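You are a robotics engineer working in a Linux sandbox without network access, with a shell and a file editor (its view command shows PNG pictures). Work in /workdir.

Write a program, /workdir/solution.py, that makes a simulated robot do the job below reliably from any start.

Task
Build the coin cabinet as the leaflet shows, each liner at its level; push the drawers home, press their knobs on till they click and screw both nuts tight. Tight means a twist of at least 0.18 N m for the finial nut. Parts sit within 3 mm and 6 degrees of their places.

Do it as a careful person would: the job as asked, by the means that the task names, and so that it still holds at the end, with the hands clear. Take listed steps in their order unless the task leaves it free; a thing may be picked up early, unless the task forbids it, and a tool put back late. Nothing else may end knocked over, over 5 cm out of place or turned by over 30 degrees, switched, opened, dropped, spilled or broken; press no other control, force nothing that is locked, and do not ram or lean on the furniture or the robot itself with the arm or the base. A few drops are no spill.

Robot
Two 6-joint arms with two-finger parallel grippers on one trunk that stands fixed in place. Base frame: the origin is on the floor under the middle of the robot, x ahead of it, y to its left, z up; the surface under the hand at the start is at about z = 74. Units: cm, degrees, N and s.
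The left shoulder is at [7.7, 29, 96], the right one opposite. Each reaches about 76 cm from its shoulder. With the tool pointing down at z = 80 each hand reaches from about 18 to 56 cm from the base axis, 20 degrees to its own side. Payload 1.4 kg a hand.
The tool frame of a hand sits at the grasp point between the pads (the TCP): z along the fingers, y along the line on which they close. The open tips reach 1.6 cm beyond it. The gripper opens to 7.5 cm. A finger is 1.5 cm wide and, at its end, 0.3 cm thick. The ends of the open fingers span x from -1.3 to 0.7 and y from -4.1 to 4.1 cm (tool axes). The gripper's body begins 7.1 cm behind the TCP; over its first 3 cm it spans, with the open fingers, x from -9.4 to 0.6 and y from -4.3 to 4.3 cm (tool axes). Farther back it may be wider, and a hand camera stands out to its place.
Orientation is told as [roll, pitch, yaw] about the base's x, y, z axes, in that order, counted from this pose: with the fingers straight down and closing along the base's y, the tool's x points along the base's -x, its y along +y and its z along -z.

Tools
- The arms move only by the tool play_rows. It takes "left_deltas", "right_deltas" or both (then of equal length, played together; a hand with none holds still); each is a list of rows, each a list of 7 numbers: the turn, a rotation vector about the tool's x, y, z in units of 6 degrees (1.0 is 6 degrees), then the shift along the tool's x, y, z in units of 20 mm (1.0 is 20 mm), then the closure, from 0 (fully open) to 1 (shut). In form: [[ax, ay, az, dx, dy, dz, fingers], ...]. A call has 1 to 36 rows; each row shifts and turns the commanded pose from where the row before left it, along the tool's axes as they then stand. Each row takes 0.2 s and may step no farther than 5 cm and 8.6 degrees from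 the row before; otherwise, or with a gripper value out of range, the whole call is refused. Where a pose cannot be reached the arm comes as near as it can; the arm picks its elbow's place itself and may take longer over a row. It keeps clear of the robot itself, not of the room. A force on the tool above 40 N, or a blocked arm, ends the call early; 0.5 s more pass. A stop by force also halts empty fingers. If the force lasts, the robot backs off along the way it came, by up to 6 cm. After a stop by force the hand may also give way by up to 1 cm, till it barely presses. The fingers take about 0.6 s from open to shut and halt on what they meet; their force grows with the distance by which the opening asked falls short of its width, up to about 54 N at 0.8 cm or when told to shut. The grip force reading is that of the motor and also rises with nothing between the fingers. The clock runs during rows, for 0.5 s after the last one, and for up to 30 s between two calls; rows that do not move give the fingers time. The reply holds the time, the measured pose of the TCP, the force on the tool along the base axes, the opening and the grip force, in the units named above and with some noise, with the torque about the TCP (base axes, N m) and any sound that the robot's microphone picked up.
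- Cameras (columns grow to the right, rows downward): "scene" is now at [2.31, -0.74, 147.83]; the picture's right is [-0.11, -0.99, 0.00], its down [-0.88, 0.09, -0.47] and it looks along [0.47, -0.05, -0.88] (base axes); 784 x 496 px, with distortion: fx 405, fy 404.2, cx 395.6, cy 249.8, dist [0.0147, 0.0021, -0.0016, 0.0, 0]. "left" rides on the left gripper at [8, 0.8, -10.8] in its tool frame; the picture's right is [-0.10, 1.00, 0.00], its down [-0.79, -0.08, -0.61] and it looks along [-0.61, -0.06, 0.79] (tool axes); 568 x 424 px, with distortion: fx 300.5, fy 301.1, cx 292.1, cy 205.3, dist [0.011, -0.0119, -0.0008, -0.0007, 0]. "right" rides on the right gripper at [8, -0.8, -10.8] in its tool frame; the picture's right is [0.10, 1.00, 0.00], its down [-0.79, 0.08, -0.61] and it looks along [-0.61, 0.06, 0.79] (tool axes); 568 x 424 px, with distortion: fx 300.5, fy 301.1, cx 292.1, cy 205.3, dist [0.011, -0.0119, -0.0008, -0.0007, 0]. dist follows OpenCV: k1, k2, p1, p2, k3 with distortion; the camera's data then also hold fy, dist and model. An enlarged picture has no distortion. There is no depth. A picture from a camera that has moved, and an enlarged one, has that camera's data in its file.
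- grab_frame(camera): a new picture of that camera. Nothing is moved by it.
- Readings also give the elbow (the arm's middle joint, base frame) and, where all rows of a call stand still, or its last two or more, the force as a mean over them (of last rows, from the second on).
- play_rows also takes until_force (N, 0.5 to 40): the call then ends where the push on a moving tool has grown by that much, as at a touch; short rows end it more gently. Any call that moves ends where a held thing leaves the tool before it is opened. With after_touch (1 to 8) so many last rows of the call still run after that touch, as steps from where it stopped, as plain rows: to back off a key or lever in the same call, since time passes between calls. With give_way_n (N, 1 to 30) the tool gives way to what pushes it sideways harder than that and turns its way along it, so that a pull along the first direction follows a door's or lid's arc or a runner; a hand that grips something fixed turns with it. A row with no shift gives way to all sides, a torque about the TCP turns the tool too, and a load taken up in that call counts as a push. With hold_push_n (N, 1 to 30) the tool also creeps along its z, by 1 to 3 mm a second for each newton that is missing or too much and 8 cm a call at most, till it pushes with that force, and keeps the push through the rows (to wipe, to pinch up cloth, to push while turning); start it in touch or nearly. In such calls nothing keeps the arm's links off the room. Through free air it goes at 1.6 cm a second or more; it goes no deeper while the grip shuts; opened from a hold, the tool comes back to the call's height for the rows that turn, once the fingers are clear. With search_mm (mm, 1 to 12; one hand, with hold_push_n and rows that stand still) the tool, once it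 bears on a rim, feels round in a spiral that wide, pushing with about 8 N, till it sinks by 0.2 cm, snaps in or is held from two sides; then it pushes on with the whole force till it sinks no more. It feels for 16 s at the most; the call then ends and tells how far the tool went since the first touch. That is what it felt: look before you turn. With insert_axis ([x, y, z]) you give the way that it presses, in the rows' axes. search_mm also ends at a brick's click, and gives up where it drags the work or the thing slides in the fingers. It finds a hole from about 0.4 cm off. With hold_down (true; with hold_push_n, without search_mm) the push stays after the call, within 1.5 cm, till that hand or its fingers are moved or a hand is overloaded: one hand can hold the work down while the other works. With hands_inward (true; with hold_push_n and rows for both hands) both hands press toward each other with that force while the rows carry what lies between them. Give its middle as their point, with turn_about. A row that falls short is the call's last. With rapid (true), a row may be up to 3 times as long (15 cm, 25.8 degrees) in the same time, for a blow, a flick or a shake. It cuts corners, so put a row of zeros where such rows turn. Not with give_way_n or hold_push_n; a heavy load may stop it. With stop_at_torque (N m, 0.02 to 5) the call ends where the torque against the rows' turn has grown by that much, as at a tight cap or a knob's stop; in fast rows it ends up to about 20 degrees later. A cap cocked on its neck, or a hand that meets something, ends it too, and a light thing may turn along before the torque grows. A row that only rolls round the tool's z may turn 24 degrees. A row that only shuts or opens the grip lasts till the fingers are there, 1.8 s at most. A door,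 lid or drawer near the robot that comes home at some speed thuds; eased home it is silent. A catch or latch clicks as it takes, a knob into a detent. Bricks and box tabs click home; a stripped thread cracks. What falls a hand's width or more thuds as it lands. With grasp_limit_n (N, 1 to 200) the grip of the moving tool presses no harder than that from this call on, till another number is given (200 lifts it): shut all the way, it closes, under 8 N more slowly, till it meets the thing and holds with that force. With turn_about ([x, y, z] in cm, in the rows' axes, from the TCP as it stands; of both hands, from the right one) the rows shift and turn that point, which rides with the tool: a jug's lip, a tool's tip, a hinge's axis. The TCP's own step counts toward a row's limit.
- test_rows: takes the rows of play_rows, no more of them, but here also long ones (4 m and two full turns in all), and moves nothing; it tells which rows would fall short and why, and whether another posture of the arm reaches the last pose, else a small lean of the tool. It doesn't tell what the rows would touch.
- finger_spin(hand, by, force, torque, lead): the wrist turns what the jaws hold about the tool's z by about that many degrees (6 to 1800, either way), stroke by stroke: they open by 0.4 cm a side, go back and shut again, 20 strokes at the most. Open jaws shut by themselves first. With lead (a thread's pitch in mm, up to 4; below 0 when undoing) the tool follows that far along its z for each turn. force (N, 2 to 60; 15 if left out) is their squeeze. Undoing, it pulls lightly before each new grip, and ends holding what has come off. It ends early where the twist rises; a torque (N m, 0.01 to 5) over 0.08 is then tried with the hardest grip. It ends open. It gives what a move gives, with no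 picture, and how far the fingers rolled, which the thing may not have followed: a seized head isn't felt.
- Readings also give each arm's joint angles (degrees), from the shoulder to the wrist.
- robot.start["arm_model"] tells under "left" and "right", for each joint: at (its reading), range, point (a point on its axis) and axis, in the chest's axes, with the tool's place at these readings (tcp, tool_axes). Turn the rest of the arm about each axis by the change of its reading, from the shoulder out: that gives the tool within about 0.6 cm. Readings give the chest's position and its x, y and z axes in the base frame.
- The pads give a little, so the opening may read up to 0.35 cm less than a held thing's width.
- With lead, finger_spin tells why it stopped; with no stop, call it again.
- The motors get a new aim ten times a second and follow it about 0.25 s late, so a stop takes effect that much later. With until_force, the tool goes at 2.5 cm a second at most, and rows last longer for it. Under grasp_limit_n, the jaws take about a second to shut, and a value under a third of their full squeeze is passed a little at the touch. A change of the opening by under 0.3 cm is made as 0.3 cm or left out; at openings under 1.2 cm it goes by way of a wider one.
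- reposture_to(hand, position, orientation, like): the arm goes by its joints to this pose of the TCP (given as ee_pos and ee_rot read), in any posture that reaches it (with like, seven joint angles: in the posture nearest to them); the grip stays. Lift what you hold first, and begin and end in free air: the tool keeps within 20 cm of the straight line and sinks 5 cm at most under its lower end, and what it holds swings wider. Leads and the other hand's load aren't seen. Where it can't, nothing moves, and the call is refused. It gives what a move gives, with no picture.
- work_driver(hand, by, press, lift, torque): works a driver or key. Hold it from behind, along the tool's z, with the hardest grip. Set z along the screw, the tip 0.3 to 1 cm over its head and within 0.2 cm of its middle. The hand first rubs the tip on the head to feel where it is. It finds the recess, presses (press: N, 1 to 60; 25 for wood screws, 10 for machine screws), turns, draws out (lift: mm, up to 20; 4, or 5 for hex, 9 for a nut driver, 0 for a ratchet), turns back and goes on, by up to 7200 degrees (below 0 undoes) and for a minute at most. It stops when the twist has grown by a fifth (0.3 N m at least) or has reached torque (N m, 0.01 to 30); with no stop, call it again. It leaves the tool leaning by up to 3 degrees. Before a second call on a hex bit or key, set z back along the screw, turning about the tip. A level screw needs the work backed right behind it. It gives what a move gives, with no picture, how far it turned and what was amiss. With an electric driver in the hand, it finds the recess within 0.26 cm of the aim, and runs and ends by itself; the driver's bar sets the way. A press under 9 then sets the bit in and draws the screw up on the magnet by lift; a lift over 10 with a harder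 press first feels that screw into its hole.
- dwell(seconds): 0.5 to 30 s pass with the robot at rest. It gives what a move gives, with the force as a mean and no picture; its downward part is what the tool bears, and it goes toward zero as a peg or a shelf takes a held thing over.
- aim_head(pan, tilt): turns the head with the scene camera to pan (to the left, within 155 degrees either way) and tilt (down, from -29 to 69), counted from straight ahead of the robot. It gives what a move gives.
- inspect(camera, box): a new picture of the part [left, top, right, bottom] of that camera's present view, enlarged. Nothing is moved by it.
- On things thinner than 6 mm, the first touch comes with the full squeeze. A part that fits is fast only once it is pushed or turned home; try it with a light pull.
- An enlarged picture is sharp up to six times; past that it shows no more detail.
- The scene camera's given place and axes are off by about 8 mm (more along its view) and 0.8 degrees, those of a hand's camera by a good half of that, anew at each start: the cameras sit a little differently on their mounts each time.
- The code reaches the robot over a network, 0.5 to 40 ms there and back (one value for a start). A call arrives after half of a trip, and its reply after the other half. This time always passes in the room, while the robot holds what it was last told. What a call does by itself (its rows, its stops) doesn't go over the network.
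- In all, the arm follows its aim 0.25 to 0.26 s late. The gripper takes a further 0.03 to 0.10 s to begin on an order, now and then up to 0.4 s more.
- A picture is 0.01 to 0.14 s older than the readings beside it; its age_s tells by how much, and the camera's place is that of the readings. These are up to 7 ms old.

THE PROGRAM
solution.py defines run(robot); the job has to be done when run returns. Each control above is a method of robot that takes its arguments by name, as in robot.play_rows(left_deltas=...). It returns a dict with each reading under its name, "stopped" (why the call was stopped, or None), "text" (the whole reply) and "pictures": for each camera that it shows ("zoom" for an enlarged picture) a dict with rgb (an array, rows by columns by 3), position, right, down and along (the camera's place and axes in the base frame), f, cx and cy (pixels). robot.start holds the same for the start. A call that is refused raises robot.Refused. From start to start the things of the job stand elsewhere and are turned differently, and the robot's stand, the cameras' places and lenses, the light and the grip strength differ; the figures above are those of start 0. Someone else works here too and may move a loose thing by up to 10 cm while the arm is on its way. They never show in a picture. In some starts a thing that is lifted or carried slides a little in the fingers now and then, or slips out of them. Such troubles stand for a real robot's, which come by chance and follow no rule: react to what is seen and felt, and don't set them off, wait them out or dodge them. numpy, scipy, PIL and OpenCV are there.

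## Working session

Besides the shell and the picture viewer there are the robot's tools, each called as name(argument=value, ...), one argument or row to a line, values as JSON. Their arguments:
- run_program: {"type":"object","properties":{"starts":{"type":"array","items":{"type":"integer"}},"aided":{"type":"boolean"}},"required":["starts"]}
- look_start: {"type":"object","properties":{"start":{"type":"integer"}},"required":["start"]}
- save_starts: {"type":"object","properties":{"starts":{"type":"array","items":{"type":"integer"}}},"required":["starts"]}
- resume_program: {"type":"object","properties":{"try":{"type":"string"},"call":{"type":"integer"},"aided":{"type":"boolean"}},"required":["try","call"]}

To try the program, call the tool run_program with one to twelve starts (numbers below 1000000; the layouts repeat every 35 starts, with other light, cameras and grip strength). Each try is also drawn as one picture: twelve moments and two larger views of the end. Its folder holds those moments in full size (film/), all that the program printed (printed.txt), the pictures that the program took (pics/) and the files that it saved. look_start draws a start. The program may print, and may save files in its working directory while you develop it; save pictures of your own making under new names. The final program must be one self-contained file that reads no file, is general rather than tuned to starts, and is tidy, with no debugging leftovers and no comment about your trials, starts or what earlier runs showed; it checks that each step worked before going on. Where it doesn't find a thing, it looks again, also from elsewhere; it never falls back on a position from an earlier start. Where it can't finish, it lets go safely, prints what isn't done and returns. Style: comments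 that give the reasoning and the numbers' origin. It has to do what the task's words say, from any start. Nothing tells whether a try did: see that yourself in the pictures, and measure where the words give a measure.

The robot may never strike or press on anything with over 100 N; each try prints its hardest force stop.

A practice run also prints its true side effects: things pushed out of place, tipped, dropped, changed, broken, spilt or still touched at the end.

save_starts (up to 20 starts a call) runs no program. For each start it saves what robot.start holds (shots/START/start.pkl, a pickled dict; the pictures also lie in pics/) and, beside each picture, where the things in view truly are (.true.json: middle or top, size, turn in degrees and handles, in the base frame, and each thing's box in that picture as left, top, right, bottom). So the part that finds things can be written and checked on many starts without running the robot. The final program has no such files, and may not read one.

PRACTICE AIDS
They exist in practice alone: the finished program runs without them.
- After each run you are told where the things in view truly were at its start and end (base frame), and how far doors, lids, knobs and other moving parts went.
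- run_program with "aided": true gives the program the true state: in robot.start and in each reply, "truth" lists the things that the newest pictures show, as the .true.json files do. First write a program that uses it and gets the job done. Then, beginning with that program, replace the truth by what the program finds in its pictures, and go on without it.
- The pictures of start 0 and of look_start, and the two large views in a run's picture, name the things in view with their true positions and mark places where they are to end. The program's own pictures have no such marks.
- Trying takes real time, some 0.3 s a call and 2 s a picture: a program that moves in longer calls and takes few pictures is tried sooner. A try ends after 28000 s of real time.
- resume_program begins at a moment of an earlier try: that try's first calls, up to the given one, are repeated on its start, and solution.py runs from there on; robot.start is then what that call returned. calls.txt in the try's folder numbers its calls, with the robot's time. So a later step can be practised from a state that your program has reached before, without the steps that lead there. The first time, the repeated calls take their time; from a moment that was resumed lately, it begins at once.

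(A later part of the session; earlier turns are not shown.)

```bash
cd /workdir; cat src/0_head.py src/a_math.py src/b_parts.py src/c_vision.py
```

```text
"""Builds the coin cabinet with two soft arms, guided by the head's and the hands' cameras."""
import contextlib
import itertools
import math
import re
import pickle, sys, time  #DBG

import cv2
import numpy as np
from scipy.linalg import block_diag
from scipy.optimize import linear_sum_assignment
from scipy.spatial.distance import cdist
from scipy.spatial.transform import Rotation
# ---------------------------------------------------------------------------
# Poses are 4 x 4 matrices in cm; angles that people read are in degrees.
# ---------------------------------------------------------------------------
EX, EY, EZ = np.eye(3)


def unit(v):
    v = np.asarray(v, float)
    return v / np.linalg.norm(v, axis=-1, keepdims=True)


def turn(vector):
    """Rotation matrix of a rotation vector in radians."""
    return cv2.Rodrigues(np.asarray(vector, float))[0]


def rot(axis, degrees):
    return turn(np.asarray(axis, float) * math.radians(degrees))


def shortest_turn(a, b):
    """The rotation that takes the unit vector a to b."""
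    axis = np.cross(a, b)
    return turn(unit(axis + 1e-12) * math.atan2(np.linalg.norm(axis), a @ b))


def rotvec(R):
    return Rotation.from_matrix(R[:3, :3]).as_rotvec()


def pose(p=(0, 0, 0), R=None):
    T = np.eye(4)
    T[:3, 3] = p
    if R is not None:
        T[:3, :3] = R
    return T


def flat_pose(x, y, z, yaw):
    return pose((x, y, z), rot(EZ, yaw))


def inv(T):
    return pose(-T[:3, :3].T @ T[:3, 3], T[:3, :3].T)


def at(T, points):
    return np.asarray(points, float) @ T[:3, :3].T + T[:3, 3]


def shifted(T, v):
    """One pose or many, moved by v in the parent's axes."""
    T = np.array(T)
    T[..., :3, 3] += v
    return T


def nudged(T, twist):
    """T shifted by twist[:3] and turned about its own origin by twist[3:], in its parent's axes."""
    return pose(T[:3, 3] + twist[:3], turn(twist[3:]) @ T[:3, :3])


def gap(A, B):
    """The twist for which nudged(B, twist) is A."""
    return np.r_[A[:3, 3] - B[:3, 3], rotvec(A[:3, :3] @ B[:3, :3].T)]


def apart(A, B):
    """Distance (cm) and angle (degrees) between two poses."""
    d = gap(A, B)
    return np.linalg.norm(d[:3]), math.degrees(np.linalg.norm(d[3:]))


def yaw_of(T):
    return math.degrees(math.atan2(T[1, 0], T[0, 0]))


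def wrap(angle, period=360.0):
    return (angle + period / 2) % period - period / 2


def spread(shift, angle):
    """Covariance of a twist from its standard deviations in cm and degrees."""
    return np.diag(np.r_[np.broadcast_to(shift, 3), np.radians(np.broadcast_to(angle, 3))] ** 2)


def box_distance(points, lo, hi):
    """Signed distance of points (n, 3) from boxes (m, 3), as (n, m)."""
    d = np.maximum(lo - points[:, None], points[:, None] - hi)
    return np.linalg.norm(np.maximum(d, 0), axis=2) + np.minimum(d.max(2), 0)


def corners(lo, hi):
    return np.array(list(itertools.product(*zip(lo, hi))))


def spaced(a, b, step):
    """Evenly spaced values from a to b, both included, at most step apart."""
    return np.linspace(a, b, math.ceil(np.linalg.norm(np.subtract(b, a)) / step) + 1)
# ---------------------------------------------------------------------------
# Shapes
# ---------------------------------------------------------------------------
EDGE_NOISE = 0.4    # pixels
SHAPE_ERROR = 0.025  # cm
PIXEL_CENTRE = -0.5


class Shape:
    """Boxes that hide and collide, and edges that a camera can see."""
    step = 0.2   # cm between the samples along an edge

    def __init__(self):
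        self.lo, self.hi = np.zeros((0, 3)), np.zeros((0, 3))
        self.points, self.along = np.zeros((0, 3)), np.zeros((0, 3))
        self.rods = []

    def solid(self, xs, ys, zs):
        span = np.sort([xs, ys, zs], axis=1)
        self.lo, self.hi = np.vstack([self.lo, span[:, 0]]), np.vstack([self.hi, span[:, 1]])
        self.bounds = self.lo.min(0), self.hi.max(0)
        self.corners = corners(*self.bounds)

    def edge(self, a, b):
        a, b = np.array(a, float), np.array(b, float)
        length = np.linalg.norm(b - a)
        n = int(round(length, 1) / self.step + 0.5) - 1
        if n > 0:
            self.points = np.vstack([self.points, np.linspace(a, b, n + 2)[1:-1]])
            self.along = np.vstack([self.along, np.tile((b - a) / length, (n, 1))])

    def frame(self, xs, ys, zs):
        """The edges of a box or, where one span is a single number, of a rectangle."""
        spans = [np.atleast_1d(s) for s in (xs, ys, zs)]
        for k in range(3):
            if len(spans[k]) == 2:
                for corner in itertools.product(*[s[:1] if i == k else s for i, s in enumerate(spans)]):
                    self.edge(corner, [spans[k][1] if i == k else c for i, c in enumerate(corner)])

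    def block(self, xs, ys, zs):
        self.solid(xs, ys, zs)
        self.frame(xs, ys, zs)

    def ring(self, centre, radius, axis=2):
        u, v = np.eye(3)[(axis + 1) % 3], np.eye(3)[(axis + 2) % 3]
        a = np.linspace(0, 2 * np.pi, max(16, int(2 * np.pi * radius / self.step)), endpoint=False)[:, None]
        self.points = np.vstack([self.points, centre + radius * (np.cos(a) * u + np.sin(a) * v)])
        self.along = np.vstack([self.along, np.cos(a) * v - np.sin(a) * u])

    def rod(self, a, b, radius):
        """A round bar; its two contours depend on where it is seen from."""
        a, b = np.array(a, float), np.array(b, float)
        n = max(3, int(round(np.linalg.norm(b - a), 1) / self.step))
        self.rods.append((np.linspace(a, b, n), unit(b - a), radius))

    def outline(self, eye):
        points, along = [self.points], [self.along]
        for line, axis, radius in self.rods:
            side = unit(np.cross(axis, eye - line[0]))
            points += [line + radius * side, line - radius * side]
            along += [np.tile(axis, (2 * len(line), 1))]
        return np.vstack(points), np.vstack(along)


class Turned(Shape):
    """A round part, from its profile of (z, radius) points; only its contour is trusted, as brass glints."""
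    step = 0.06

    def __init__(self, profile, boxes):
        super().__init__()
        self.profile = np.array(profile, float)
        for radius, zs in boxes:
            self.solid(both(radius), both(radius), zs)

    def outline(self, eye):
        z, r = self.profile.T
        dz, dr = np.diff(z), np.diff(r)
        # A band of the profile faces the eye within this angle of the eye's bearing.
        limit = (r[:-1] * dz + dr * (eye[2] - z[:-1])) / np.maximum(math.hypot(*eye[:2]) * dz, 1e-9)
        half = np.arccos(np.clip(limit, -1, 1))
        corners = np.array([(k, half[i]) for i in range(len(dz)) for k in (i, i + 1)])
        path = np.c_[z[corners[:, 0].astype(int)], r[corners[:, 0].astype(int)], corners[:, 1]]
        samples = []
        for a, b in zip(path, path[1:]):
            if a[2] == b[2] and a[2] in (0, np.pi):
                continue
            n = max(1, round(math.hypot(*(b - a)[:2], a[1] * (b[2] - a[2])) / self.step))
            samples += [(a + (b - a) * (i + 0.5) / n, b - a) for i in range(n) if np.abs(b - a).max() > 1e-6]
        if not samples:
            return self.points, self.along
        (height, radius, angle), (up, out, around) = np.array(samples).transpose(1, 2, 0)
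        points, along = [], []
        for hand in (-1, 1):
            bearing = math.atan2(eye[1], eye[0]) + hand * angle
            radial = np.c_[np.cos(bearing), np.sin(bearing), 0 * bearing]
            points.append(radius[:, None] * radial + height[:, None] * EZ)
            along.append(out[:, None] * radial + (hand * around * radius)[:, None] * np.cross(EZ, radial) + up[:, None] * EZ)
        points, along = np.vstack(points), unit(np.vstack(along) + 1e-9)
        ray = points[:, None] + np.linspace(0.1, 3, 20)[:, None] * unit(eye - points)[:, None]
        inside = np.hypot(ray[..., 0], ray[..., 1]) < np.interp(ray[..., 2], z, r, 0, 0) - 0.02
        shown = ~inside.any(1)
        return points[shown], along[shown]


def both(x):
    return -x, x


# The kit, measured in the cameras' pictures. Each part's frame lies under its middle, with x
# toward the cabinet's back and y to the left as it is built in; the plinth's frame is the cabinet's.
TABLE_Z, TRAY_HEIGHT, TOP_REST = 74.0, 0.8, 1.6
PLINTH_HEIGHT, ROD_Y, ROD_TIP = 1.68, 6.5, 15.9
SIDE_FOOT, SIDE_HEIGHT, RAIL_TOPS = 1.38, 12.0, (3.33, 6.14, 8.95)
TOP_FOOT, TOP_THICKNESS = SIDE_FOOT + SIDE_HEIGHT, 1.17
DRAWER_FRONT, DRAWER_LEVELS = -5.46, (PLINTH_HEIGHT,) + tuple(SIDE_FOOT + z for z in RAIL_TOPS)
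DRAWER_LENGTH, DRAWER_WALL, LINER_SEAT = 9.57, 1.2, (4.94, 0, 0.36)
KNOB_HOLE, KNOB_LENGTH, PIN_LENGTH = 1.32, 1.8, 0.7
# A nut sits on the rod's tip this far above the top, and its thread takes it down by a millimetre a turn.
NUT_WIDTH, NUT_RUN, NUT_PITCH = 2.6, 0.65, 0.1
WELL_RADII = {'green': 0.95, 'red': 1.01, 'blue': 1.12, 'orange': 1.28}


def plinth_shape():
    s = Shape()
    s.block(both(6.6), both(8.5), (0, PLINTH_HEIGHT))
    s.frame(-6.68, both(2.22), (0.27, 1.45))
    for k in both(1):
        s.frame(both(5.59), (k * 5.76, k * 7.3), PLINTH_HEIGHT)
        s.rod((0, k * ROD_Y, PLINTH_HEIGHT + 0.3), (0, k * ROD_Y, ROD_TIP - 0.4), 0.24)
        s.solid(both(0.16), (k * ROD_Y - 0.16, k * ROD_Y + 0.16), (PLINTH_HEIGHT, ROD_TIP))
    return s


def side_shape(inward):
    s = Shape()
    s.block(both(5.5), both(0.66), (0, SIDE_HEIGHT))
    s.ring((0, 0, SIDE_HEIGHT), 0.35)
    proud = (inward * 0.66, inward * 1.22)
    for z in RAIL_TOPS:
        s.block((-5.42, 4.12), proud, (z - 0.3, z))
    for strip in ((4.12, 4.5), (5.12, 5.49)):
        s.block(strip, proud, (0.53, SIDE_HEIGHT - 0.53))
    return s


def back_shape():
    s = Shape()
    s.block(both(0.25), both(5.75), (0, 11.5))
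    return s


def drawer_shape():
    """Its frame lies under the middle of the front face."""
    s = Shape()
    s.block((0, 0.79), both(5.74), (0, 2.3))
    s.ring((0, 0, KNOB_HOLE), 0.34, 0)
    s.frame((0.79, 9.57), both(5.73), (0, 1.2))
    s.frame((0.79, 9.09), both(5.22), (0.36, 1.2))
    s.solid((0.79, 9.57), both(5.73), (0, 0.36))
    s.solid((9.09, 9.57), both(5.73), (0, 1.2))
    for k in both(1):
        s.solid((0.79, 9.57), (k * 5.22, k * 5.73), (0, 1.2))
    return s


def liner_shape(well):
    s = Shape()
    s.block(both(4.05), both(5.1), (0, 0.55))
    s.block(both(0.21), both(1.35), (0.55, 1.8))
    for x, y in itertools.product(both(2.2), (-3.3, 0, 3.3)):
        s.ring((x, y, 0.55), well)
    return s


def top_shape():
    s = Shape()
    s.block(both(6.1), both(8.0), (0, TOP_THICKNESS))
    s.block((-2.76, 1.1), both(2.96), (TOP_THICKNESS, 2.4))
    s.frame((4.48, 5.08), both(4.54), TOP_THICKNESS)
    for y in both(ROD_Y):
        s.ring((0, y, TOP_THICKNESS), 0.35)
    return s


def board_shape():
    s = Shape()
    s.block(both(0.3), both(4.5), (0, 4.0))
    s.frame(-0.31, both(3.65), (1.69, 3.6))
    return s


def tray_shape(half_width, holders):
    s = Shape()
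    s.block(both(17.24), both(half_width), (0, TRAY_HEIGHT))
    s.frame(both(16.77), both(half_width - 0.47), TRAY_HEIGHT)
    for xs, ys, height in holders:
        s.block(xs, ys, (TRAY_HEIGHT, TRAY_HEIGHT + height))
    return s


def slab(xs, ys, zs):
    s = Shape()
    s.solid(xs, ys, zs)
    return s


KNOB_HOLDERS = [(-14.0 + 5.2 * i, -13.22) for i in range(4)]
SHAPES = {
    'plinth': plinth_shape(), 'left side': side_shape(-1), 'right side': side_shape(1), 'back': back_shape(),
    'drawer': drawer_shape(), 'top': top_shape(), 'board': board_shape(),
    **{colour: liner_shape(well) for colour, well in WELL_RADII.items()},
    # A knob's frame lies where its pin leaves it, with z away from the pin.
    'knob': Turned([(-0.7, 0), (-0.7, 0.29), (-0.63, 0.35), (0, 0.35), (0, 0.7), (0.4, 0.9), (1.5, 0.9), (1.8, 0.6), (1.8, 0)],
                   [(0.3, (-0.7, 0)), (0.8, (0, 1.8))]),
    'nut': Turned([(0, 0), (0, 1.3), (1.6, 1.3), (1.6, 1.24), (1.95, 1.02), (2.25, 0.58), (2.42, 0)],
                  [(1.15, (0, 1.8)), (0.7, (1.8, 2.4))]),
    'left tray': tray_shape(15.5, [((8.55, 11.45), (2.85, 15.15), 0.3), ((8.55, 11.45), (-15.15, -2.85), 0.3),
                                   ((14.38, 16.02), both(6.49), 2.3)]),
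    'right tray': tray_shape(15.97, [((14.3, 16.2), (-14.73, -4.35), 1.1)]
                             + [((x - 1.02, x + 1.02), (y - 1.02, y + 1.02), 0.68) for x, y in KNOB_HOLDERS]),
}
# The top lies on battens.
SHAPES['right tray'].solid((4.9, 16.7), (-0.6, 15.0), (TRAY_HEIGHT, TOP_REST - 0.05))
# ---------------------------------------------------------------------------
# Seeing: the known shapes are laid over the pictures and pulled onto the edges in them.
# ---------------------------------------------------------------------------
class Body:
    """A part, a hand or a camera: a pose in its parent's frame and how well that is known."""
    found = True

    def __init__(self, name, shape=None, T=None, cov=None, parent=None):
        self.name, self.shape, self.parent = name, shape, parent
        self.T = np.eye(4) if T is None else T
        self.cov = spread(1, 3) if cov is None else cov

    @property
    def world(self):
        return self.T if self.parent is None else self.parent.world @ self.T

    def move_to(self, world):
        self.T = world if self.parent is None else inv(self.parent.world) @ world

    def attach(self, parent):
        world, self.parent = self.world, parent
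        self.move_to(world)

    def lineage(self):
        return [self] + ([] if self.parent is None else self.parent.lineage())


def camera_pose(picture):
    axes = np.column_stack([picture['right'], picture['down'], picture['along']])
    return pose(picture['position'], Rotation.from_matrix(axes).as_matrix())


class View:
    """One picture with its lens. The camera is a Body, so that a fit can correct it."""

    def __init__(self, picture, camera):
        self.camera = camera
        self.rgb = np.ascontiguousarray(picture['rgb'])
        self.size = np.array(self.rgb.shape[1::-1])
        self.f = np.array([picture['f'], picture.get('fy', picture['f'])], float)
        self.centre = np.array([picture['cx'], picture['cy']], float) + PIXEL_CENTRE
        self.dist = np.array(picture.get('dist', np.zeros(5)), float)
        # A soft logarithm makes an edge in shadow count like one in the light.
        self.tone = np.log(cv2.GaussianBlur(self.rgb.astype(np.float32), (0, 0), 0.7) + 25.0)
        self.usable = np.zeros(self.rgb.shape[:2], np.uint8)
        self.usable[3:-5, 3:-3] = 1

    def project(self, points):
        """Pixels and depths of points in the base frame."""
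        c = at(inv(self.camera.world), points)
        depth = c[..., 2]
        x, y = (np.clip(c[..., i] / np.maximum(depth, 0.1), -2, 2) for i in (0, 1))
        k1, k2, p1, p2, k3 = self.dist
        r2 = np.minimum(x * x + y * y, 2.5)
        radial = 1 + r2 * (k1 + r2 * (k2 + r2 * k3))
        xd = x * radial + 2 * p1 * x * y + p2 * (r2 + 2 * x * x)
        yd = y * radial + p1 * (r2 + 2 * y * y) + 2 * p2 * x * y
        return np.stack([xd, yd], -1) * self.f + self.centre, depth

    def rays(self, pixels):
        K = np.array([[self.f[0], 0, self.centre[0]], [0, self.f[1], self.centre[1]], [0, 0, 1]])
        xy = cv2.undistortPoints(np.asarray(pixels, float).reshape(-1, 1, 2), K, self.dist)[:, 0]
        return unit(np.c_[xy, np.ones(len(xy))]) @ self.camera.world[:3, :3].T

    def on_level(self, pixels, z):
        """Where the rays through these pixels meet the level z."""
        d, eye = self.rays(pixels), self.camera.world[:3, 3]
        return eye + d * ((z - eye[2]) / d[:, 2:])

    def shows(self, pixels):
        px = np.rint(pixels).astype(int)
        ok = np.all((px >= 0) & (px < self.size), axis=-1)
        px = np.clip(px, 0, self.size - 1)
        return ok & (self.usable[px[..., 1], px[..., 0]] > 0)

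    def cover(self, points):
        """Leave out the part of the picture that a solid with these corners takes up."""
        fill_hull(self.usable, self.project(points)[0], 0)

    def cover_balls(self, centres, radii):
        sight = unit(centres - self.camera.world[:3, 3])
        u = unit(np.cross(sight, self.camera.world[:3, 1]))
        angles = np.linspace(0, 2 * np.pi, 10, endpoint=False)[:, None, None]
        pixels, depths = self.project(centres + (1.1 * radii + 0.2)[:, None] * (np.cos(angles) * u + np.sin(angles) * np.cross(sight, u)))
        for k in np.flatnonzero(depths.min(0) > 1):
            fill_hull(self.usable, pixels[:, k], 0)

    def sample(self, image, pixels):
        grid = np.asarray(pixels, np.float32)
        shape = grid.shape[:-1]
        grid = grid.reshape(shape[0], -1, 2)
        out = cv2.remap(image, grid[..., 0], grid[..., 1], cv2.INTER_LINEAR, borderMode=cv2.BORDER_REPLICATE)
        return out.reshape(shape + image.shape[2:])


def hidden(points, eye, bodies):
    """Which points are cut off from the eye by a solid of one of the bodies."""
    out = np.zeros(len(points), bool)
    start = points + 0.04 * unit(eye - points)
    for body in bodies:
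        back = inv(body.world)
        p = at(back, start)
        d = at(back, eye) - p
        d[np.abs(d) < 1e-9] = 1e-9
        lo, hi = body.shape.bounds
        a, b = (lo - p) / d, (hi - p) / d
        near = np.flatnonzero(~out & (np.maximum(np.minimum(a, b).max(1), 0) < np.minimum(np.maximum(a, b).min(1), 1)))
        if len(near):
            p, d = p[near, None], d[near, None]
            a, b = (body.shape.lo + 0.005 - p) / d, (body.shape.hi - 0.005 - p) / d
            out[near] = (np.maximum(np.minimum(a, b).max(2), 0) < np.minimum(np.maximum(a, b).min(2), 1)).any(1)
    return out


class Trace:
    """The visible outline of one body in one view, with the picture's edges across it."""

    def __init__(self, view, body, blockers, reach):
        self.view, self.body, self.reach = view, body, reach
        T, eye = body.world, view.camera.world[:3, 3]
        local, along = body.shape.outline(at(inv(T), eye))
        points = at(T, local)
        px, depth = view.project(points)
        step = view.project(at(T, local + 0.02 * along))[0] - px
        length = np.linalg.norm(step, axis=1)
        per_cm = view.f[0] / np.maximum(depth, 1)
        # Edges seen end on tell nothing, and samples nearer than 3 pixels tell the same.
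        keep = (depth > 2) & view.shows(px) & (length > 0.005 * per_cm)
        share = np.minimum(length / 0.02 * body.shape.step / 3.0, 1)
        keep &= np.diff(np.floor(np.cumsum(share)), prepend=0) > 0
        self.index = np.flatnonzero(keep)
        blockers = [b for b in blockers if b is not body or not isinstance(b.shape, Turned)]
        if len(self.index):
            self.index = self.index[~hidden(points[self.index], eye, blockers)]
        self.local, self.pixels = local[self.index], px[self.index]
        self.noise = np.hypot(EDGE_NOISE, SHAPE_ERROR * per_cm[self.index])
        self.count = len(self.index)
        if self.count:
            tangent = unit(step[self.index])
            self.normal = tangent[:, ::-1] * (1, -1)
            if reach:
                self.read_edges(tangent)

    def read_edges(self, tangent):
        view = self.view
        across = np.arange(-self.reach - 3, self.reach + 4)
        line = self.pixels[:, None] + across[:, None] * self.normal[:, None]
        strip = line[:, :, None] + np.arange(-2, 3)[:, None] * tangent[:, None, None]
        tone = view.sample(view.tone, strip).mean(2)
        slope = (tone[:, 2:] - tone[:, :-2]) / 2
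        grey = slope.mean(2, keepdims=True)
        # A change of hue counts more than one of brightness, which grain and shadows also make.
        power = np.sqrt(grey[..., 0] ** 2 + 2 * ((slope - grey) ** 2).sum(2))
        left, mid, right = power[:, 1:-3], power[:, 2:-2], power[:, 3:-1]
        crisp = mid - 0.7 * np.minimum(power[:, :-4], power[:, 4:])
        peak = (mid > left) & (mid >= right) & view.shows(line[:, 3:-3])
        self.strength = np.where(peak, np.clip((crisp - 0.006) / 0.03, 0, 1), 0)
        self.offset = across[3:-3] + 0.5 * (left - right) / np.minimum(left - 2 * mid + right, -1e-9) * peak

    def moved(self):
        """How far each sample now lies across its edge from where the picture was read."""
        return ((self.view.project(at(self.body.world, self.local))[0] - self.pixels) * self.normal).sum(1)

    def slopes(self, free):
        """Derivatives of moved() by the twists of the free bodies."""
        view = self.view
        points = at(self.body.world, self.local)
        cam = view.camera.world
        c = at(inv(cam), points)
        n = self.normal * view.f
        g = (np.c_[n, -(n * c[:, :2]).sum(1) / c[:, 2]] / c[:, 2:]) @ cam[:3, :3].T
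        J = np.zeros((self.count, 6 * len(free)))
        carried, carrying = self.body.lineage(), view.camera.lineage()
        for i, body in enumerate(free):
            sign = (body in carried) - (body in carrying)
            if sign:
                axes = np.eye(3) if body.parent is None else body.parent.world[:3, :3]
                J[:, 6 * i:6 * i + 6] = sign * np.c_[g @ axes, np.cross(points - body.world[:3, 3], g) @ axes]
        return J

    def match(self, width):
        """Per sample, the way to the likeliest edge within about width pixels, and its weight."""
        way = self.offset - self.moved()[:, None]
        merit = self.strength * np.exp(-0.5 * (way / width) ** 2)
        best = merit.argmax(1)
        rows = np.arange(self.count)
        return way[rows, best], merit[rows, best]

    def commit(self):
        """Forget all edges but the ones on which the samples lie now."""
        way = np.abs(self.offset - self.moved()[:, None]) + 99 * (self.strength == 0)
        self.strength = self.strength * ((way == way.min(1, keepdims=True)) & (way < 1.2 + self.noise[:, None]))


def coarse_search(traces, free, prior, rng):
    """The twist, drawn from the prior, under which most samples fall on edges."""
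    J = np.vstack([t.slopes(free) for t in traces])
    reach = traces[0].reach
    strength = np.vstack([t.strength for t in traces]).astype(np.float32)
    pick = rng.permutation(len(J))[:500]
    J, strength = J[pick], strength[pick]
    root = np.linalg.cholesky(prior)
    # Search along the few directions of the prior that move the outline most.
    _, gain, basis = np.linalg.svd(J @ root / math.sqrt(len(J)), full_matrices=False)
    basis = basis[gain > 0.5]
    if not len(basis):
        return np.zeros(len(prior))
    gain = gain[:len(basis)]
    A = (J @ root @ basis.T).astype(np.float32)
    rows = np.arange(len(J))[:, None] * (2 * reach + 3)
    draws = rng.normal(size=(len(basis), 2500)) * 1.3
    draws[:, 0] = 0
    for width in np.geomspace(max(reach / 8, 1.2), 1.0, 5):
        ridge = np.zeros_like(strength)
        for k in range(-int(3 * width), int(3 * width) + 1):
            moved = np.roll(strength, k, 1)
            moved[:, :max(k, 0)] = moved[:, moved.shape[1] + min(k, 0):] = 0
            ridge = np.maximum(ridge, moved * math.exp(-0.5 * (k / width) ** 2))
        ridge = np.pad(ridge, ((0, 0), (1, 1))).ravel()
        cols = np.clip(np.rint(A @ draws.astype(np.float32)).astype(int) + reach + 1, 0, 2 * reach + 2)
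        score = ridge[rows + cols].mean(0) - 0.002 * (draws ** 2).sum(0)
        elite = draws[:, np.argsort(-score)[:40]]
        draws = np.repeat(elite, 25, 1)
        draws += rng.normal(size=draws.shape) * np.minimum(0.7 * width / gain, 0.6)[:, None]
        draws[:, ::25] = elite
    return root @ basis.T @ elite[:, 0]


def doubt_of(bodies):
    return block_diag(*[b.cov + 1e-12 * np.eye(6) for b in bodies])


def set_poses(bodies, poses):
    for body, T in zip(bodies, poses):
        body.T = T


def nudge_all(bodies, twist):
    for i, body in enumerate(bodies):
        body.T = nudged(body.T, twist[6 * i:6 * i + 6])


def refine(traces, free, start, widths):
    """Least squares on the traces' matches, and on the free bodies' poses as they were at the start.

    Each free body gets its new covariance as .found_cov.
    """
    info = np.linalg.inv(doubt_of(free))
    for width in widths:
        off = np.concatenate([gap(b.T, T) for b, T in zip(free, start)])
        H, pull = info.copy(), -info @ off
        for t in traces:
            way, weight = t.match(width)
            J = t.slopes(free)
            # Neighbouring samples share their errors: a trace counts as 30 samples at most.
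            weight = weight * min(1, 30 / t.count) / t.noise ** 2
            H += J.T @ (J * weight[:, None])
            pull += J.T @ (way * weight)
        nudge_all(free, np.linalg.solve(H, pull))
    cov = np.linalg.inv(H)
    for i, body in enumerate(free):
        body.found_cov = cov[6 * i:6 * i + 6, 6 * i:6 * i + 6]


def fit(views, seen, free, blockers, searches=None, start=None):
    """Correct the poses of the free bodies so that the seen ones lie on the views' edges.

    searches lists pairs like (seen, free) for which a coarse search comes first. The free bodies' doubts
    are counted from start, or else from where they are. Returns the traces.
    """
    rng = np.random.default_rng(0)
    start = start or [b.T for b in free]

    def trace(bodies, reach):
        traces = [Trace(v, b, blockers, reach) for v in views for b in bodies]
        return [t for t in traces if t.count >= 3]

    for shown, moved in [(seen, free)] if searches is None else searches:
        traces = trace(shown, 0)
        if traces:
            J = np.vstack([t.slopes(moved) for t in traces])
            doubt = np.percentile(np.sqrt(((J @ doubt_of(moved)) * J).sum(1)), 85)
            if doubt > 1.0:
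                traces = trace(shown, int(np.clip(3 * doubt + 2, 5, 70)))
                nudge_all(moved, coarse_search(traces, moved, doubt_of(moved), rng))
    for widths in ((2.5, 2.0, 1.5), (1.5, 1.0, 1.0, 0.8, 0.8)):
        traces = trace(seen, 6)
        refine(traces, free, start, widths)
    return traces


def support(traces, bodies):
    """The share of the bodies' visible outline that lies on edges, and the number of samples that do."""
    good = total = 0
    for t in traces:
        if t.body in bodies:
            way, weight = t.match(0.7 + 0.7 * t.noise[:, None])
            good, total = good + int(((np.abs(way) < 0.8 + t.noise) & (weight > 0.15)).sum()), total + t.count
    return good / max(total, 1), good
```

```bash
cd /workdir; cat src/d_kin.py src/e_find.py src/f_plan.py
```

```text
# ---------------------------------------------------------------------------
# The arm's geometry, reduced from robot.start["arm_model"]. Joint vectors here are
# (azimuth, shoulder, elbow, wrist pitch, wrist yaw, roll) in degrees, the last two
# counted from a straight wrist with the camera under it. All functions take many at once.
# ---------------------------------------------------------------------------
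SHOULDER_OUT, UPPER_ARM, FOREARM, FOREARM_BEND, WRIST_LINK = 2.0, 26.4, 25.22, 13.76, 7.4
TCP_FROM_WRIST = np.array([4.4, 0.0, 16.64])
JOINT_LOW = np.array([-100, -88, 2, -88, -88, -118.0])
JOINT_HIGH = np.array([100, 118, 175, 88, 88, 118.0])


def skeleton(q, base):
    """Shoulder, elbow, forearm's end, wrist centre and wrist motor as (..., 5, 3), and the tool's pose."""
    azimuth, shoulder, elbow, pitch, yaw, roll = np.moveaxis(np.radians(q), -1, 0)[..., None]
    out = np.cos(azimuth) * EX + np.sin(azimuth) * EY
    across = np.cos(azimuth) * EY - np.sin(azimuth) * EX

    def leaning(angle):
        return np.sin(angle) * out + np.cos(angle) * EZ

    link, under = leaning(shoulder + elbow + pitch), leaning(shoulder + elbow + pitch + np.pi / 2)
    steps = [base + SHOULDER_OUT * out, UPPER_ARM * leaning(shoulder),
             FOREARM * leaning(shoulder + elbow - math.radians(FOREARM_BEND)), WRIST_LINK * link, -4.5 * under]
    joints = np.cumsum(np.stack(steps, -2), -2)
    z = np.cos(yaw) * link + np.sin(yaw) * across
    side = np.cos(yaw) * across - np.sin(yaw) * link
    T = np.zeros(np.shape(q)[:-1] + (4, 4))
    T[..., :3, 0] = np.cos(roll) * under + np.sin(roll) * side
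    T[..., :3, 1] = np.cos(roll) * side - np.sin(roll) * under
    T[..., :3, 2] = z
    T[..., :3, 3] = joints[..., 3, :] + T[..., :3, :3] @ TCP_FROM_WRIST
    T[..., 3, 3] = 1
    return joints, T


def posture(T, base, offsets=0):
    """Joint readings for tool poses, and how many degrees they keep from the limits (< 0: beyond)."""
    x, z = T[..., :3, 0], T[..., :3, 2]
    wrist = T[..., :3, 3] - T[..., :3, :3] @ TCP_FROM_WRIST - base
    azimuth = np.arctan2(wrist[..., 1], wrist[..., 0])
    c, s = np.cos(azimuth), np.sin(azimuth)
    yaw = np.arcsin(np.clip(c * z[..., 1] - s * z[..., 0], -1, 1))
    lean = np.arctan2(c * z[..., 0] + s * z[..., 1], z[..., 2]) % (2 * np.pi)
    x_out, x_across = c * x[..., 0] + s * x[..., 1], c * x[..., 1] - s * x[..., 0]
    x_link = np.sin(lean) * x_out + np.cos(lean) * x[..., 2]
    roll = np.arctan2(np.cos(yaw) * x_across - np.sin(yaw) * x_link, np.cos(lean) * x_out - np.sin(lean) * x[..., 2])
    r = np.hypot(wrist[..., 0], wrist[..., 1]) - SHOULDER_OUT - WRIST_LINK * np.sin(lean)
    h = wrist[..., 2] - WRIST_LINK * np.cos(lean)
    cos_bend = (r * r + h * h - UPPER_ARM ** 2 - FOREARM ** 2) / (2 * UPPER_ARM * FOREARM)
    bend = np.arccos(np.clip(cos_bend, -1, 1))
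    shoulder = np.arctan2(r, h) - np.arctan2(FOREARM * np.sin(bend), UPPER_ARM + FOREARM * np.cos(bend))
    elbow = bend + math.radians(FOREARM_BEND)
    q = np.degrees(np.stack([azimuth, shoulder, elbow, lean - shoulder - elbow, yaw, roll], -1)) - offsets
    slack = np.minimum(q - JOINT_LOW, JOINT_HIGH - q).min(-1)
    # Near full stretch a centimetre of reach counts like 5 degrees of a joint.
    return q, np.minimum(slack, 5 * (UPPER_ARM + FOREARM - np.hypot(r, h)))


def line(A, B, step=1.0, angle=5.0):
    """Poses from A (left out) straight to B, no farther apart than step (cm) and angle."""
    distance, turned = apart(A, B)
    n = max(1, math.ceil(distance / step), math.ceil(turned / angle))
    d = gap(B, A)
    return [nudged(A, d * i / n) for i in range(1, n + 1)]
# ---------------------------------------------------------------------------
# Finding things with no idea where they are: the head's pictures are redrawn as seen from
# straight above, and each part's upper face is tried at every place and turn.
# ---------------------------------------------------------------------------
MAP_CORNER, MAP_SIZE, MAP_STEP, POOL = np.array([12.0, -64.0]), (720, 1280), 0.1, 4
# Colours as log(red / green), log(blue / green) and log(green), less those of the table top,
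# which takes out the light's and the camera's cast.
COLOURS = {'mahogany': (0.37, 0.0, -0.72), 'tray': (-0.13, 0.2, 0.0), 'green': (-0.76, -0.05, -0.27),
           'red': (0.73, 0.19, -0.9), 'blue': (-0.53, 0.75, -0.57), 'orange': (0.34, -0.47, -0.38)}
# For each kind: the height of the face that is searched for, and its colour.
FACES = {'left tray': (TRAY_HEIGHT, 'tray'), 'right tray': (TRAY_HEIGHT, 'tray'), 'plinth': (PLINTH_HEIGHT, 'mahogany'),
         'top': (TOP_THICKNESS, 'mahogany'), 'left side': (SIDE_HEIGHT, 'mahogany'), 'right side': (SIDE_HEIGHT, 'mahogany'),
         'back': (11.5, None), 'drawer': (1.2, None), 'board': (4.0, 'mahogany'),
         **{colour: (0.55, colour) for colour in WELL_RADII}}


def log_colour(rgb):
    red, green, blue = np.moveaxis(np.log(np.asarray(rgb, np.float32) + 4), -1, 0)
    return np.stack([red - green, blue - green, green], -1)


def likeness(colour, name):
    return np.exp(-0.5 * (((colour - np.float32(COLOURS[name])) / np.float32((0.1, 0.1, 0.5))) ** 2).sum(-1))


def cell_of(xy):
    return (np.asarray(xy)[..., :2] - MAP_CORNER) / MAP_STEP


def fill_hull(image, pixels, value=1):
    """Paint the convex hull of (column, row) points."""
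    hull = cv2.convexHull(np.rint(np.clip(pixels, -5000, 5000) * 8).astype(np.int32))
    cv2.fillConvexPoly(image, hull, value, cv2.LINE_8, 3)


class Overview:
    """The head camera's pictures of the whole table, coarsest first."""

    def __init__(self, views):
        self.views, self.eye = views, views[0].camera.world[:3, 3]
        self.maps, self.table = {}, 0
        colour = self.from_above(TABLE_Z)[::5, ::5].reshape(-1, 3)
        wood = (colour[:, 0] > 0.15) & (colour[:, 0] < 0.55) & (colour[:, 1] < -0.25) & (colour[:, 2] > 4.2)
        self.maps, self.table = {}, np.median(colour[wood], 0)

    def from_above(self, level):
        level = round(level, 1)
        if level not in self.maps:
            # The way from the table into a picture is smooth: it is worked out at every 8th cell.
            cells = np.moveaxis(np.mgrid[3.5:MAP_SIZE[0]:8, 3.5:MAP_SIZE[1]:8], 0, -1)
            points = np.dstack([cells * MAP_STEP + MAP_CORNER, np.full(cells.shape[:2], level)])
            rgb = np.zeros(MAP_SIZE + (3,), np.uint8)
            for view in self.views:
                pixels = cv2.resize(view.project(points)[0].astype(np.float32), MAP_SIZE[::-1])
                shown = cv2.remap(view.usable, pixels, None, cv2.INTER_NEAREST) > 0
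                np.copyto(rgb, view.sample(view.rgb, pixels), where=shown[..., None])
            self.maps[level] = np.where(rgb.any(2, keepdims=True), log_colour(rgb) - self.table, np.float32(0))
        return self.maps[level]

    def flattened(self, points, level):
        """The cells, as (column, row), on which points fall in the view from above."""
        return cell_of(self.eye + (points - self.eye) * ((level - self.eye[2]) / (points[:, 2:] - self.eye[2])))[:, ::-1]

    def layers(self, level, material):
        """Pooled maps of edges in 8 directions, then of the material, then of its absence."""
        colour = self.from_above(level)
        smooth = cv2.GaussianBlur(colour * np.float32((1.5, 1.5, 1)), (0, 0), 1.0)
        dx, dy = (cv2.Sobel(smooth, -1, *order, scale=1 / 8) for order in ((0, 1), (1, 0)))
        xx, yy, xy = ((a * b) @ np.ones(3, np.float32) for a, b in ((dx, dx), (dy, dy), (dx, dy)))
        layers = []
        for k in range(8):
            c, s = math.cos(k * np.pi / 8), math.sin(k * np.pi / 8)
            across, along = s * s * xx - 2 * s * c * xy + c * c * yy, c * c * xx + 2 * s * c * xy + s * s * yy
            edge = np.clip((np.sqrt(np.abs(across)) - np.sqrt(np.abs(along)) - 0.015) / 0.04, 0, 1)
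            layers.append(cv2.dilate(edge, np.ones((7, 7))))
        like = cv2.blur(likeness(colour, material), (5, 5)) if material else 0 * xx
        return np.rint(100 * np.array(layers + [like, 1 - like])[:, ::POOL, ::POOL]).astype(np.int16)

    def guesses(self, kind, foot, yaws, count, near=None):
        """The poses at which the kind's upper face matches best, within near = (point, radius)."""
        shape, (height, material) = SHAPES[kind], FACES[kind]
        on_face = np.flatnonzero(np.abs(shape.points[:, 2] - height) < 1e-6)
        on_face = on_face[np.linspace(0, len(on_face) - 1, 90).astype(int)]
        lo, hi = shape.points[on_face, :2].min(0), shape.points[on_face, :2].max(0)
        inset = np.minimum(0.8, (hi - lo) / 2)
        rim = np.array([(a, b) for a in np.linspace(0, 1, 9) for b in np.linspace(0, 1, 9) if {a, b} & {0, 1}])
        spots = np.vstack([shape.points[on_face, :2], lo + inset + rim * (hi - lo - 2 * inset), lo - 0.8 + rim * (hi - lo + 1.6)])
        headings = np.arctan2(shape.along[on_face, 1], shape.along[on_face, 0])
        pad = 66
        layers = np.pad(self.layers(foot + height, material), ((0, 0), (pad, pad), (pad, pad)))
        rows, columns = np.array(MAP_SIZE) // POOL
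        scores = np.zeros((len(yaws), rows, columns), np.int16)
        for score, yaw in zip(scores, np.radians(yaws)):
            cells = np.rint(spots @ turn(yaw * EZ)[:2, :2].T / (MAP_STEP * POOL)).astype(int) + pad
            which = np.r_[np.rint((headings + yaw) * 8 / np.pi).astype(int) % 8, [8] * len(rim), [9] * len(rim)]
            for k, (i, j) in zip(which, cells):
                score += layers[k, i:i + rows, j:j + columns]
        places = np.moveaxis(np.mgrid[:rows, :columns], 0, -1) * MAP_STEP * POOL + MAP_CORNER
        if near is not None:
            scores[:, np.linalg.norm(places - near[0][:2], axis=-1) > near[1]] = 0
        found = []
        for _ in range(count):
            k, i, j = np.unravel_index(scores.argmax(), scores.shape)
            found.append(flat_pose(*places[i, j], foot, yaws[k]))
            scores[np.abs(wrap(yaws - yaws[k])) < 15, max(i - 4, 0):i + 5, max(j - 4, 0):j + 5] = 0
        return found

    def coloured(self, part):
        """Whether a liner has its own colour; the other parts are told apart by their shapes."""
        if part.kind not in WELL_RADII:
            return True
        spots = [(x, y, 0.55) for x in (-3.5, -0.8, 0.8, 3.5) for y in (-4.5, -1.7, 1.7, 4.5)]
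        view = self.views[0]
        colour = log_colour(view.sample(view.rgb, view.project(at(part.world, spots))[0])) - self.table
        return max(WELL_RADII, key=lambda name: likeness(colour, name).sum()) == part.kind

    def brass(self, level, known):
        """How much each cell looks like brass: as red as the table, far less blue, and not dark."""
        colour = cv2.GaussianBlur(self.from_above(level), (0, 0), 0.8)
        mask = np.clip((-colour[..., 1] - 0.15) / 0.2, 0, 1) * np.clip((0.3 - colour[..., 0]) / 0.08, 0, 1)
        mask *= colour[..., 2] > -1.2
        # The glints are white; they lie inside the patches.
        mask = cv2.morphologyEx(mask, cv2.MORPH_CLOSE, cv2.getStructuringElement(cv2.MORPH_ELLIPSE, (7, 7)))
        for body in known:
            for lo, hi in zip(body.shape.lo, body.shape.hi):
                fill_hull(mask, self.flattened(at(body.world, corners(lo - 0.1, hi + 0.1)), level), 0)
        return mask

    def silhouette(self, body, level, corner, size):
        patch = np.zeros(size, np.float32)
        ring = np.array([(math.cos(a), math.sin(a), 0) for a in np.linspace(0, 2 * np.pi, 16, endpoint=False)])
        rings = [self.flattened(at(body.world, r * ring + z * EZ), level) - corner[::-1] for z, r in body.shape.profile]
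        for a, b in zip(rings, rings[1:]):
            fill_hull(patch, np.vstack([a, b]))
        return patch

    def explain(self, mask, level, body):
        """Shift a round part onto the brass near it. Returns how well they agree, from 0 to 1."""
        corner = np.rint(self.flattened(at(body.T, [(0, 0, 0.8)]), level)[0, ::-1]).astype(int) - 30
        patch = self.silhouette(body, level, corner, (61, 61))
        window = cv2.getRectSubPix(mask, (77, 77), tuple(float(c) for c in corner[::-1] + 30))
        # Brass just outside of the silhouette speaks against it as much as a gap inside.
        halo = cv2.dilate(patch, cv2.getStructuringElement(cv2.MORPH_ELLIPSE, (13, 13))) - patch
        inside, outside = (cv2.matchTemplate(window, image, cv2.TM_CCORR) for image in (patch, halo))
        _, agreement, _, (j, i) = cv2.minMaxLoc(inside / (patch.sum() + outside))
        body.T = shifted(body.T, (np.array([i, j, 8]) - 8) * MAP_STEP)
        return agreement


def sheet_corners(view, table):
    """The leaflet's corners in the picture, clockwise from the top left: the topmost large white patch."""
    colour = log_colour(cv2.blur(view.rgb, (2, 2))) - table
    white = (colour[..., 1] > 0.25) & (colour[..., 2] > -0.1) & (np.abs(colour[..., 0] + 0.15) < 0.2) & (view.usable > 0)
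    white = cv2.morphologyEx(white.astype(np.uint8), cv2.MORPH_OPEN, np.ones((3, 3)))
    outlines = cv2.findContours(cv2.dilate(white, np.ones((2, 2))), cv2.RETR_EXTERNAL, cv2.CHAIN_APPROX_SIMPLE)[0]
    large = [o for o in outlines if cv2.contourArea(o) > 3000]
    if not large:
        return None
    hull = cv2.convexHull(min(large, key=lambda o: o[:, 0, 1].min()))
    quad = cv2.approxPolyN(hull.astype(np.float32), 4).reshape(4, 2)
    return quad[np.argsort(np.arctan2(*(quad - quad.mean(0)).T[::-1]))]


# The leaflet is an A3 sheet that leans back by 30 degrees. The parts boxes of its steps 4 to 7
# show each level's liner at these places, in cm from the top left corner.
SHEET, SHEET_LEAN = (42.0, 29.7), 30
LINER_ICONS = ((29.2, 3.9), (37.3, 3.9), (4.9, 12.6), (13.0, 12.6))


def liner_order(view, quad):
    """The liners' colours from the lowest drawer up; quad holds the sheet's corners in the view."""
    H = cv2.getPerspectiveTransform(np.float32([(0, 0), (1, 0), (1, 1), (0, 1)]) * np.float32(SHEET), np.float32(quad))
    # Hue and strength of the printed colours against the white paper, as in log_colour.
    prints = {'green': (-0.7, -0.2), 'red': (1.0, 0.0), 'blue': (-0.5, 0.55), 'orange': (0.55, -0.7)}
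    match = []
    for icon in LINER_ICONS:
        spots = np.dstack(np.meshgrid(np.linspace(-1.1, 0.9, 21), np.linspace(-0.8, 0.8, 17))) + icon
        colour = log_colour(view.sample(view.rgb, cv2.perspectiveTransform(spots, H))).reshape(-1, 3)
        tint = colour[:, :2] - np.median(colour[:, :2], 0)
        tint = tint[np.argsort(-np.linalg.norm(tint, axis=1))[:25]].mean(0)
        match.append(unit(list(prints.values())) @ unit(tint))
    levels, colours = linear_sum_assignment(match, maximize=True)
    sure = np.array(match)[levels, colours].min() > 0.6
    return [list(prints)[k] for k in colours] if sure else None
# ---------------------------------------------------------------------------
# Keeping clear: the arm is a cloud of balls (x, y, z, radius), the room a set of boxes.
# The hand's sizes come from the data sheet and from its outline in the head's camera.
# ---------------------------------------------------------------------------
FULL_OPENING, FINGERTIP = 7.5, 1.6
# A finger is a wedge with a flat inner face. Per z of the tool: x from, x to, thickness.
FINGER = np.array([(-6.5, -9.4, 1.0, 2.7), (-5, -9.2, 0.9, 2.4), (-4, -6.2, 0.85, 2.0), (-3, -4.6, 0.8, 1.5),
                   (-1.5, -3.2, 0.72, 0.9), (0, -2.1, 0.68, 0.55), (FINGERTIP, -0.8, 0.65, 0.3)])
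TRAVEL_MARGIN = 1.3     # cm; the soft arm trails its path by up to a centimetre
JOINT_REACH = np.array([0.75, 0.75, 0.65, 0.4, 0.3, 0.2])    # cm that a degree of each joint moves the hand


def finger_balls():
    balls = []
    for z in 1.45 - np.cumsum(np.r_[0, np.linspace(0.3, 0.8, 14)]):
        lo, hi, thickness = (np.interp(z, FINGER[:, 0], FINGER[:, k]) for k in (1, 2, 3))
        r = thickness / 2
        balls += [(x, r, z, r) for x in spaced(lo + r, hi - r, max(0.5, 1.5 * r))]
        if r > 0.4:
            balls += [(x, thickness - 0.2, z, 0.2) for x in (lo + 0.2, hi - 0.2)]
    return np.array(balls)


def palm_balls():
    rail = [(x, y, -7.5, 1.25) for x in spaced(-8.5, 0.2, 1.5) for y in spaced(-3.6, 3.6, 1.5)]
    motor = [(-4.4, 0, z, 3.1) for z in (-10.5, -12.5, -14.5)] + [(-8.2, y, -9.6, 1.7) for y in both(0.7)]
    camera = [(x, 0, -12.3, 1.9) for x in (0, 2.2, 4.4, 6.6)] + [(9.0, y, -12.1, 2.1) for y in both(0.8)]
    return np.array(rail + motor + camera)


FINGER_BALLS, PALM_BALLS = finger_balls(), palm_balls()
# The links' balls as weights on the skeleton's points, and their radii with a margin.
LINK_WEIGHTS = np.vstack([np.linspace(a, b, n + 1)[1:] for a, b, n in zip(np.eye(5), np.eye(5)[1:], (6, 7, 2, 1))])
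LINK_RADII = np.repeat([5.0, 4.8, 4.2, 4.0], (6, 7, 2, 1))


def hand_balls(opening):
    finger = FINGER_BALLS + (0, opening / 2, 0, 0)
    return np.vstack([finger, finger * (1, -1, 1, 1), PALM_BALLS])


def skin(body, frame):
    """Points on the faces of the body's boxes, as balls in the given frame."""
    points = []
    for lo, hi in zip(body.shape.lo, body.shape.hi):
        grid = np.stack(np.meshgrid(*[spaced(a, b, 1.2) for a, b in zip(lo, hi)]), -1).reshape(-1, 3)
        points.append(grid[((grid == lo) | (grid == hi)).any(1)])
    points = at(inv(frame) @ body.world, np.vstack(points))
    return np.c_[points, np.zeros(len(points))]


def placed(balls, T):
    """The balls' centres at each of the poses, as (poses, balls, 3)."""
    return balls[:, :3] @ np.swapaxes(T[:, :3, :3], 1, 2) + T[:, None, :3, 3]


def clearance(centres, radii, bodies, cap=TRAVEL_MARGIN):
    """For each set of centres, the least gap between its balls and the bodies, up to cap."""
    points, radius = centres.reshape(-1, 3), np.tile(radii, len(centres))
    low, high = np.ascontiguousarray(points.T) - radius - cap, np.ascontiguousarray(points.T) + radius + cap
    lowest, highest = low.min(1), high.max(1)
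    gaps = np.full(len(points), cap)
    for body in bodies:
        T = body.world
        box = at(T, body.shape.corners)
        lo, hi = box.min(0), box.max(0)
        if np.all(lowest < hi) and np.all(highest > lo):
            near = np.flatnonzero(np.all(low < hi[:, None], 0) & np.all(high > lo[:, None], 0))
            if len(near):
                distance = box_distance(at(inv(T), points[near]), body.shape.lo, body.shape.hi).min(1)
                gaps[near] = np.minimum(gaps[near], distance - radius[near])
    return gaps.reshape(centres.shape[:2]).min(1)


class Limb:
    """An arm's geometry, with what the cameras have shown about the errors of its readings.

    The errors are a twist of the arm's base (cm, radians), a fixed offset of each joint and a
    second offset of each that changes as the arm moves (degrees). Postures are readings.
    """
    DRIFT = np.array([0.08, 0.12, 0.12, 0.35, 0.35, 0.35])

    def __init__(self, side):
        self.side, self.base = side, np.array([6.0, 30.0 * side, 96.0])
        self.errors = np.zeros(18)
        self.doubt = block_diag(spread((1.2, 1.2, 0.6), 0.8), np.diag(np.r_[[0.5] * 3, [2.5] * 3, self.DRIFT] ** 2))
        self.q, self.opening, self.other = np.zeros(6), FULL_OPENING, None

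    def mounting(self, errors):
        return nudged(pose(self.base), errors[:6]) @ pose(-self.base)

    def forward(self, q, errors=None):
        """The skeleton's points and the tool's pose as they truly are at the readings q."""
        errors = self.errors if errors is None else errors
        joints, T = skeleton(q + errors[6:12] + errors[12:], self.base)
        return at(self.mounting(errors), joints), self.mounting(errors) @ T

    def backward(self, T):
        return posture(inv(self.mounting(self.errors)) @ T, self.base, self.errors[6:12] + self.errors[12:])

    def balls(self):
        """The whole arm where it is now, without the small balls of the fingers' upper corners."""
        joints, T = self.forward(self.q)
        hand = hand_balls(self.opening)
        hand = hand[hand[:, 3] != 0.2]
        return np.vstack([at(T, hand[:, :3]), LINK_WEIGHTS @ joints]), np.r_[hand[:, 3], LINK_RADII]

    def room(self, q, bodies, opening, cargo=None, wary=True):
        """The clearance at each posture from the bodies and, if wary, from the other arm."""
        joints, T = self.forward(q)
        hand = hand_balls(opening) if cargo is None else np.vstack([hand_balls(opening), cargo])
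        centres, radii = np.hstack([placed(hand, T), LINK_WEIGHTS @ joints]), np.r_[hand[:, 3], LINK_RADII]
        room = clearance(centres, radii, bodies)
        if wary:
            theirs, sizes = self.other.balls()
            reach = radii + sizes.max() + TRAVEL_MARGIN
            i, j = np.nonzero(np.all((centres > theirs.min(0) - reach[:, None]) & (centres < theirs.max(0) + reach[:, None]), 2))
            if len(i):
                np.minimum.at(room, i, (cdist(centres[i, j], theirs) - sizes).min(1) - radii[j] - 0.7)
        return room

    def route(self, goal, bodies, opening, cargo=None, upright=None):
        """Postures that lead from here to the goal through free air, or None.

        upright is a direction in the tool's frame that has to stay within 25 degrees of straight up.
        """
        ends = np.array([self.q, goal])
        end_places, end_room = self.forward(ends)[1][:, :3, 3], self.room(ends, bodies, opening, cargo)

        def free(q):
            T = self.forward(q)[1]
            # The full margin is asked for only away from the two ends, which may be tight.
            need = np.minimum((end_room + slope * cdist(T[:, :3, 3], end_places)).min(1), margin) - 0.05
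            level = upright is None or (T[:, 2, :3] @ upright > math.cos(math.radians(25)))
            return (self.room(q, bodies, opening, cargo) >= need) & level

        def advance(a, b):
            """The farthest posture on the way from a to b that can be come to, and whether it is b."""
            q = spaced(a * JOINT_REACH, b * JOINT_REACH, 0.8) / JOINT_REACH
            for i in range(1, len(q), 12):
                good = free(q[i:i + 12])
                if not good.all():
                    return q[max(0, i + good.argmin() - 3)], False
            return b, True

        def grow(tree, target):
            """A tree is a list of ways from its root; the one that ends nearest to the target is carried on."""
            way = tree[cdist([target * JOINT_REACH], [w[-1] * JOINT_REACH for w in tree]).argmin()]
            end, arrived = advance(way[-1], target)
            if np.abs(end - way[-1]).max() > 0.1:
                tree += [way + [(way[-1] + end) / 2], way + [(way[-1] + end) / 2, end]]
                way = tree[-1]
            return way, arrived

        def sample(scatter):
            """A posture near the straight way, with the hand drawn back and raised."""
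            while True:
                q = ends[0] + np.clip(rng.uniform(-0.3, 1.3), 0, 1) * (ends[1] - ends[0]) + scatter * rng.normal(size=6)
                T = self.forward(q)[1]
                if upright is not None:
                    T[:3, :3] = shortest_turn(T[:3, :3] @ upright, EZ) @ T[:3, :3]
                inward = unit((self.base - T[:3, 3]) * (1, 1, 0))
                q, slack = self.backward(shifted(T, rng.random(3) ** 2 @ [22 * EZ, -10 * T[:3, 2], 15 * inward]))
                if slack > 2 or rng.random() < 0.02:
                    return np.clip(q, JOINT_LOW + 2, JOINT_HIGH - 2)

        slope, margin = 0.2, TRAVEL_MARGIN
        if advance(*ends)[1]:
            return ends
        # Two trees grow from the ends, by turns toward a random posture and toward each other.
        rng, trees = np.random.default_rng(0), [[[q]] for q in ends]
        for i in range(600):
            if i == 80:
                slope, margin = 0.05, 0.7 * TRAVEL_MARGIN
            mine = grow(trees[i % 2], sample(min(i / 6, 25)))[0]
            theirs, met = grow(trees[1 - i % 2], mine[-1])
            if met:
                rest, way = (mine + theirs[::-1])[::1 - 2 * (i % 2)], [ends[0]]
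                while len(rest) > 1:
                    rest = rest[next(k for k in range(len(rest) - 1, 0, -1) if k == 1 or advance(rest[0], rest[k])[1]):]
                    way.append(rest[0])
                return np.array(way)
        return None
```

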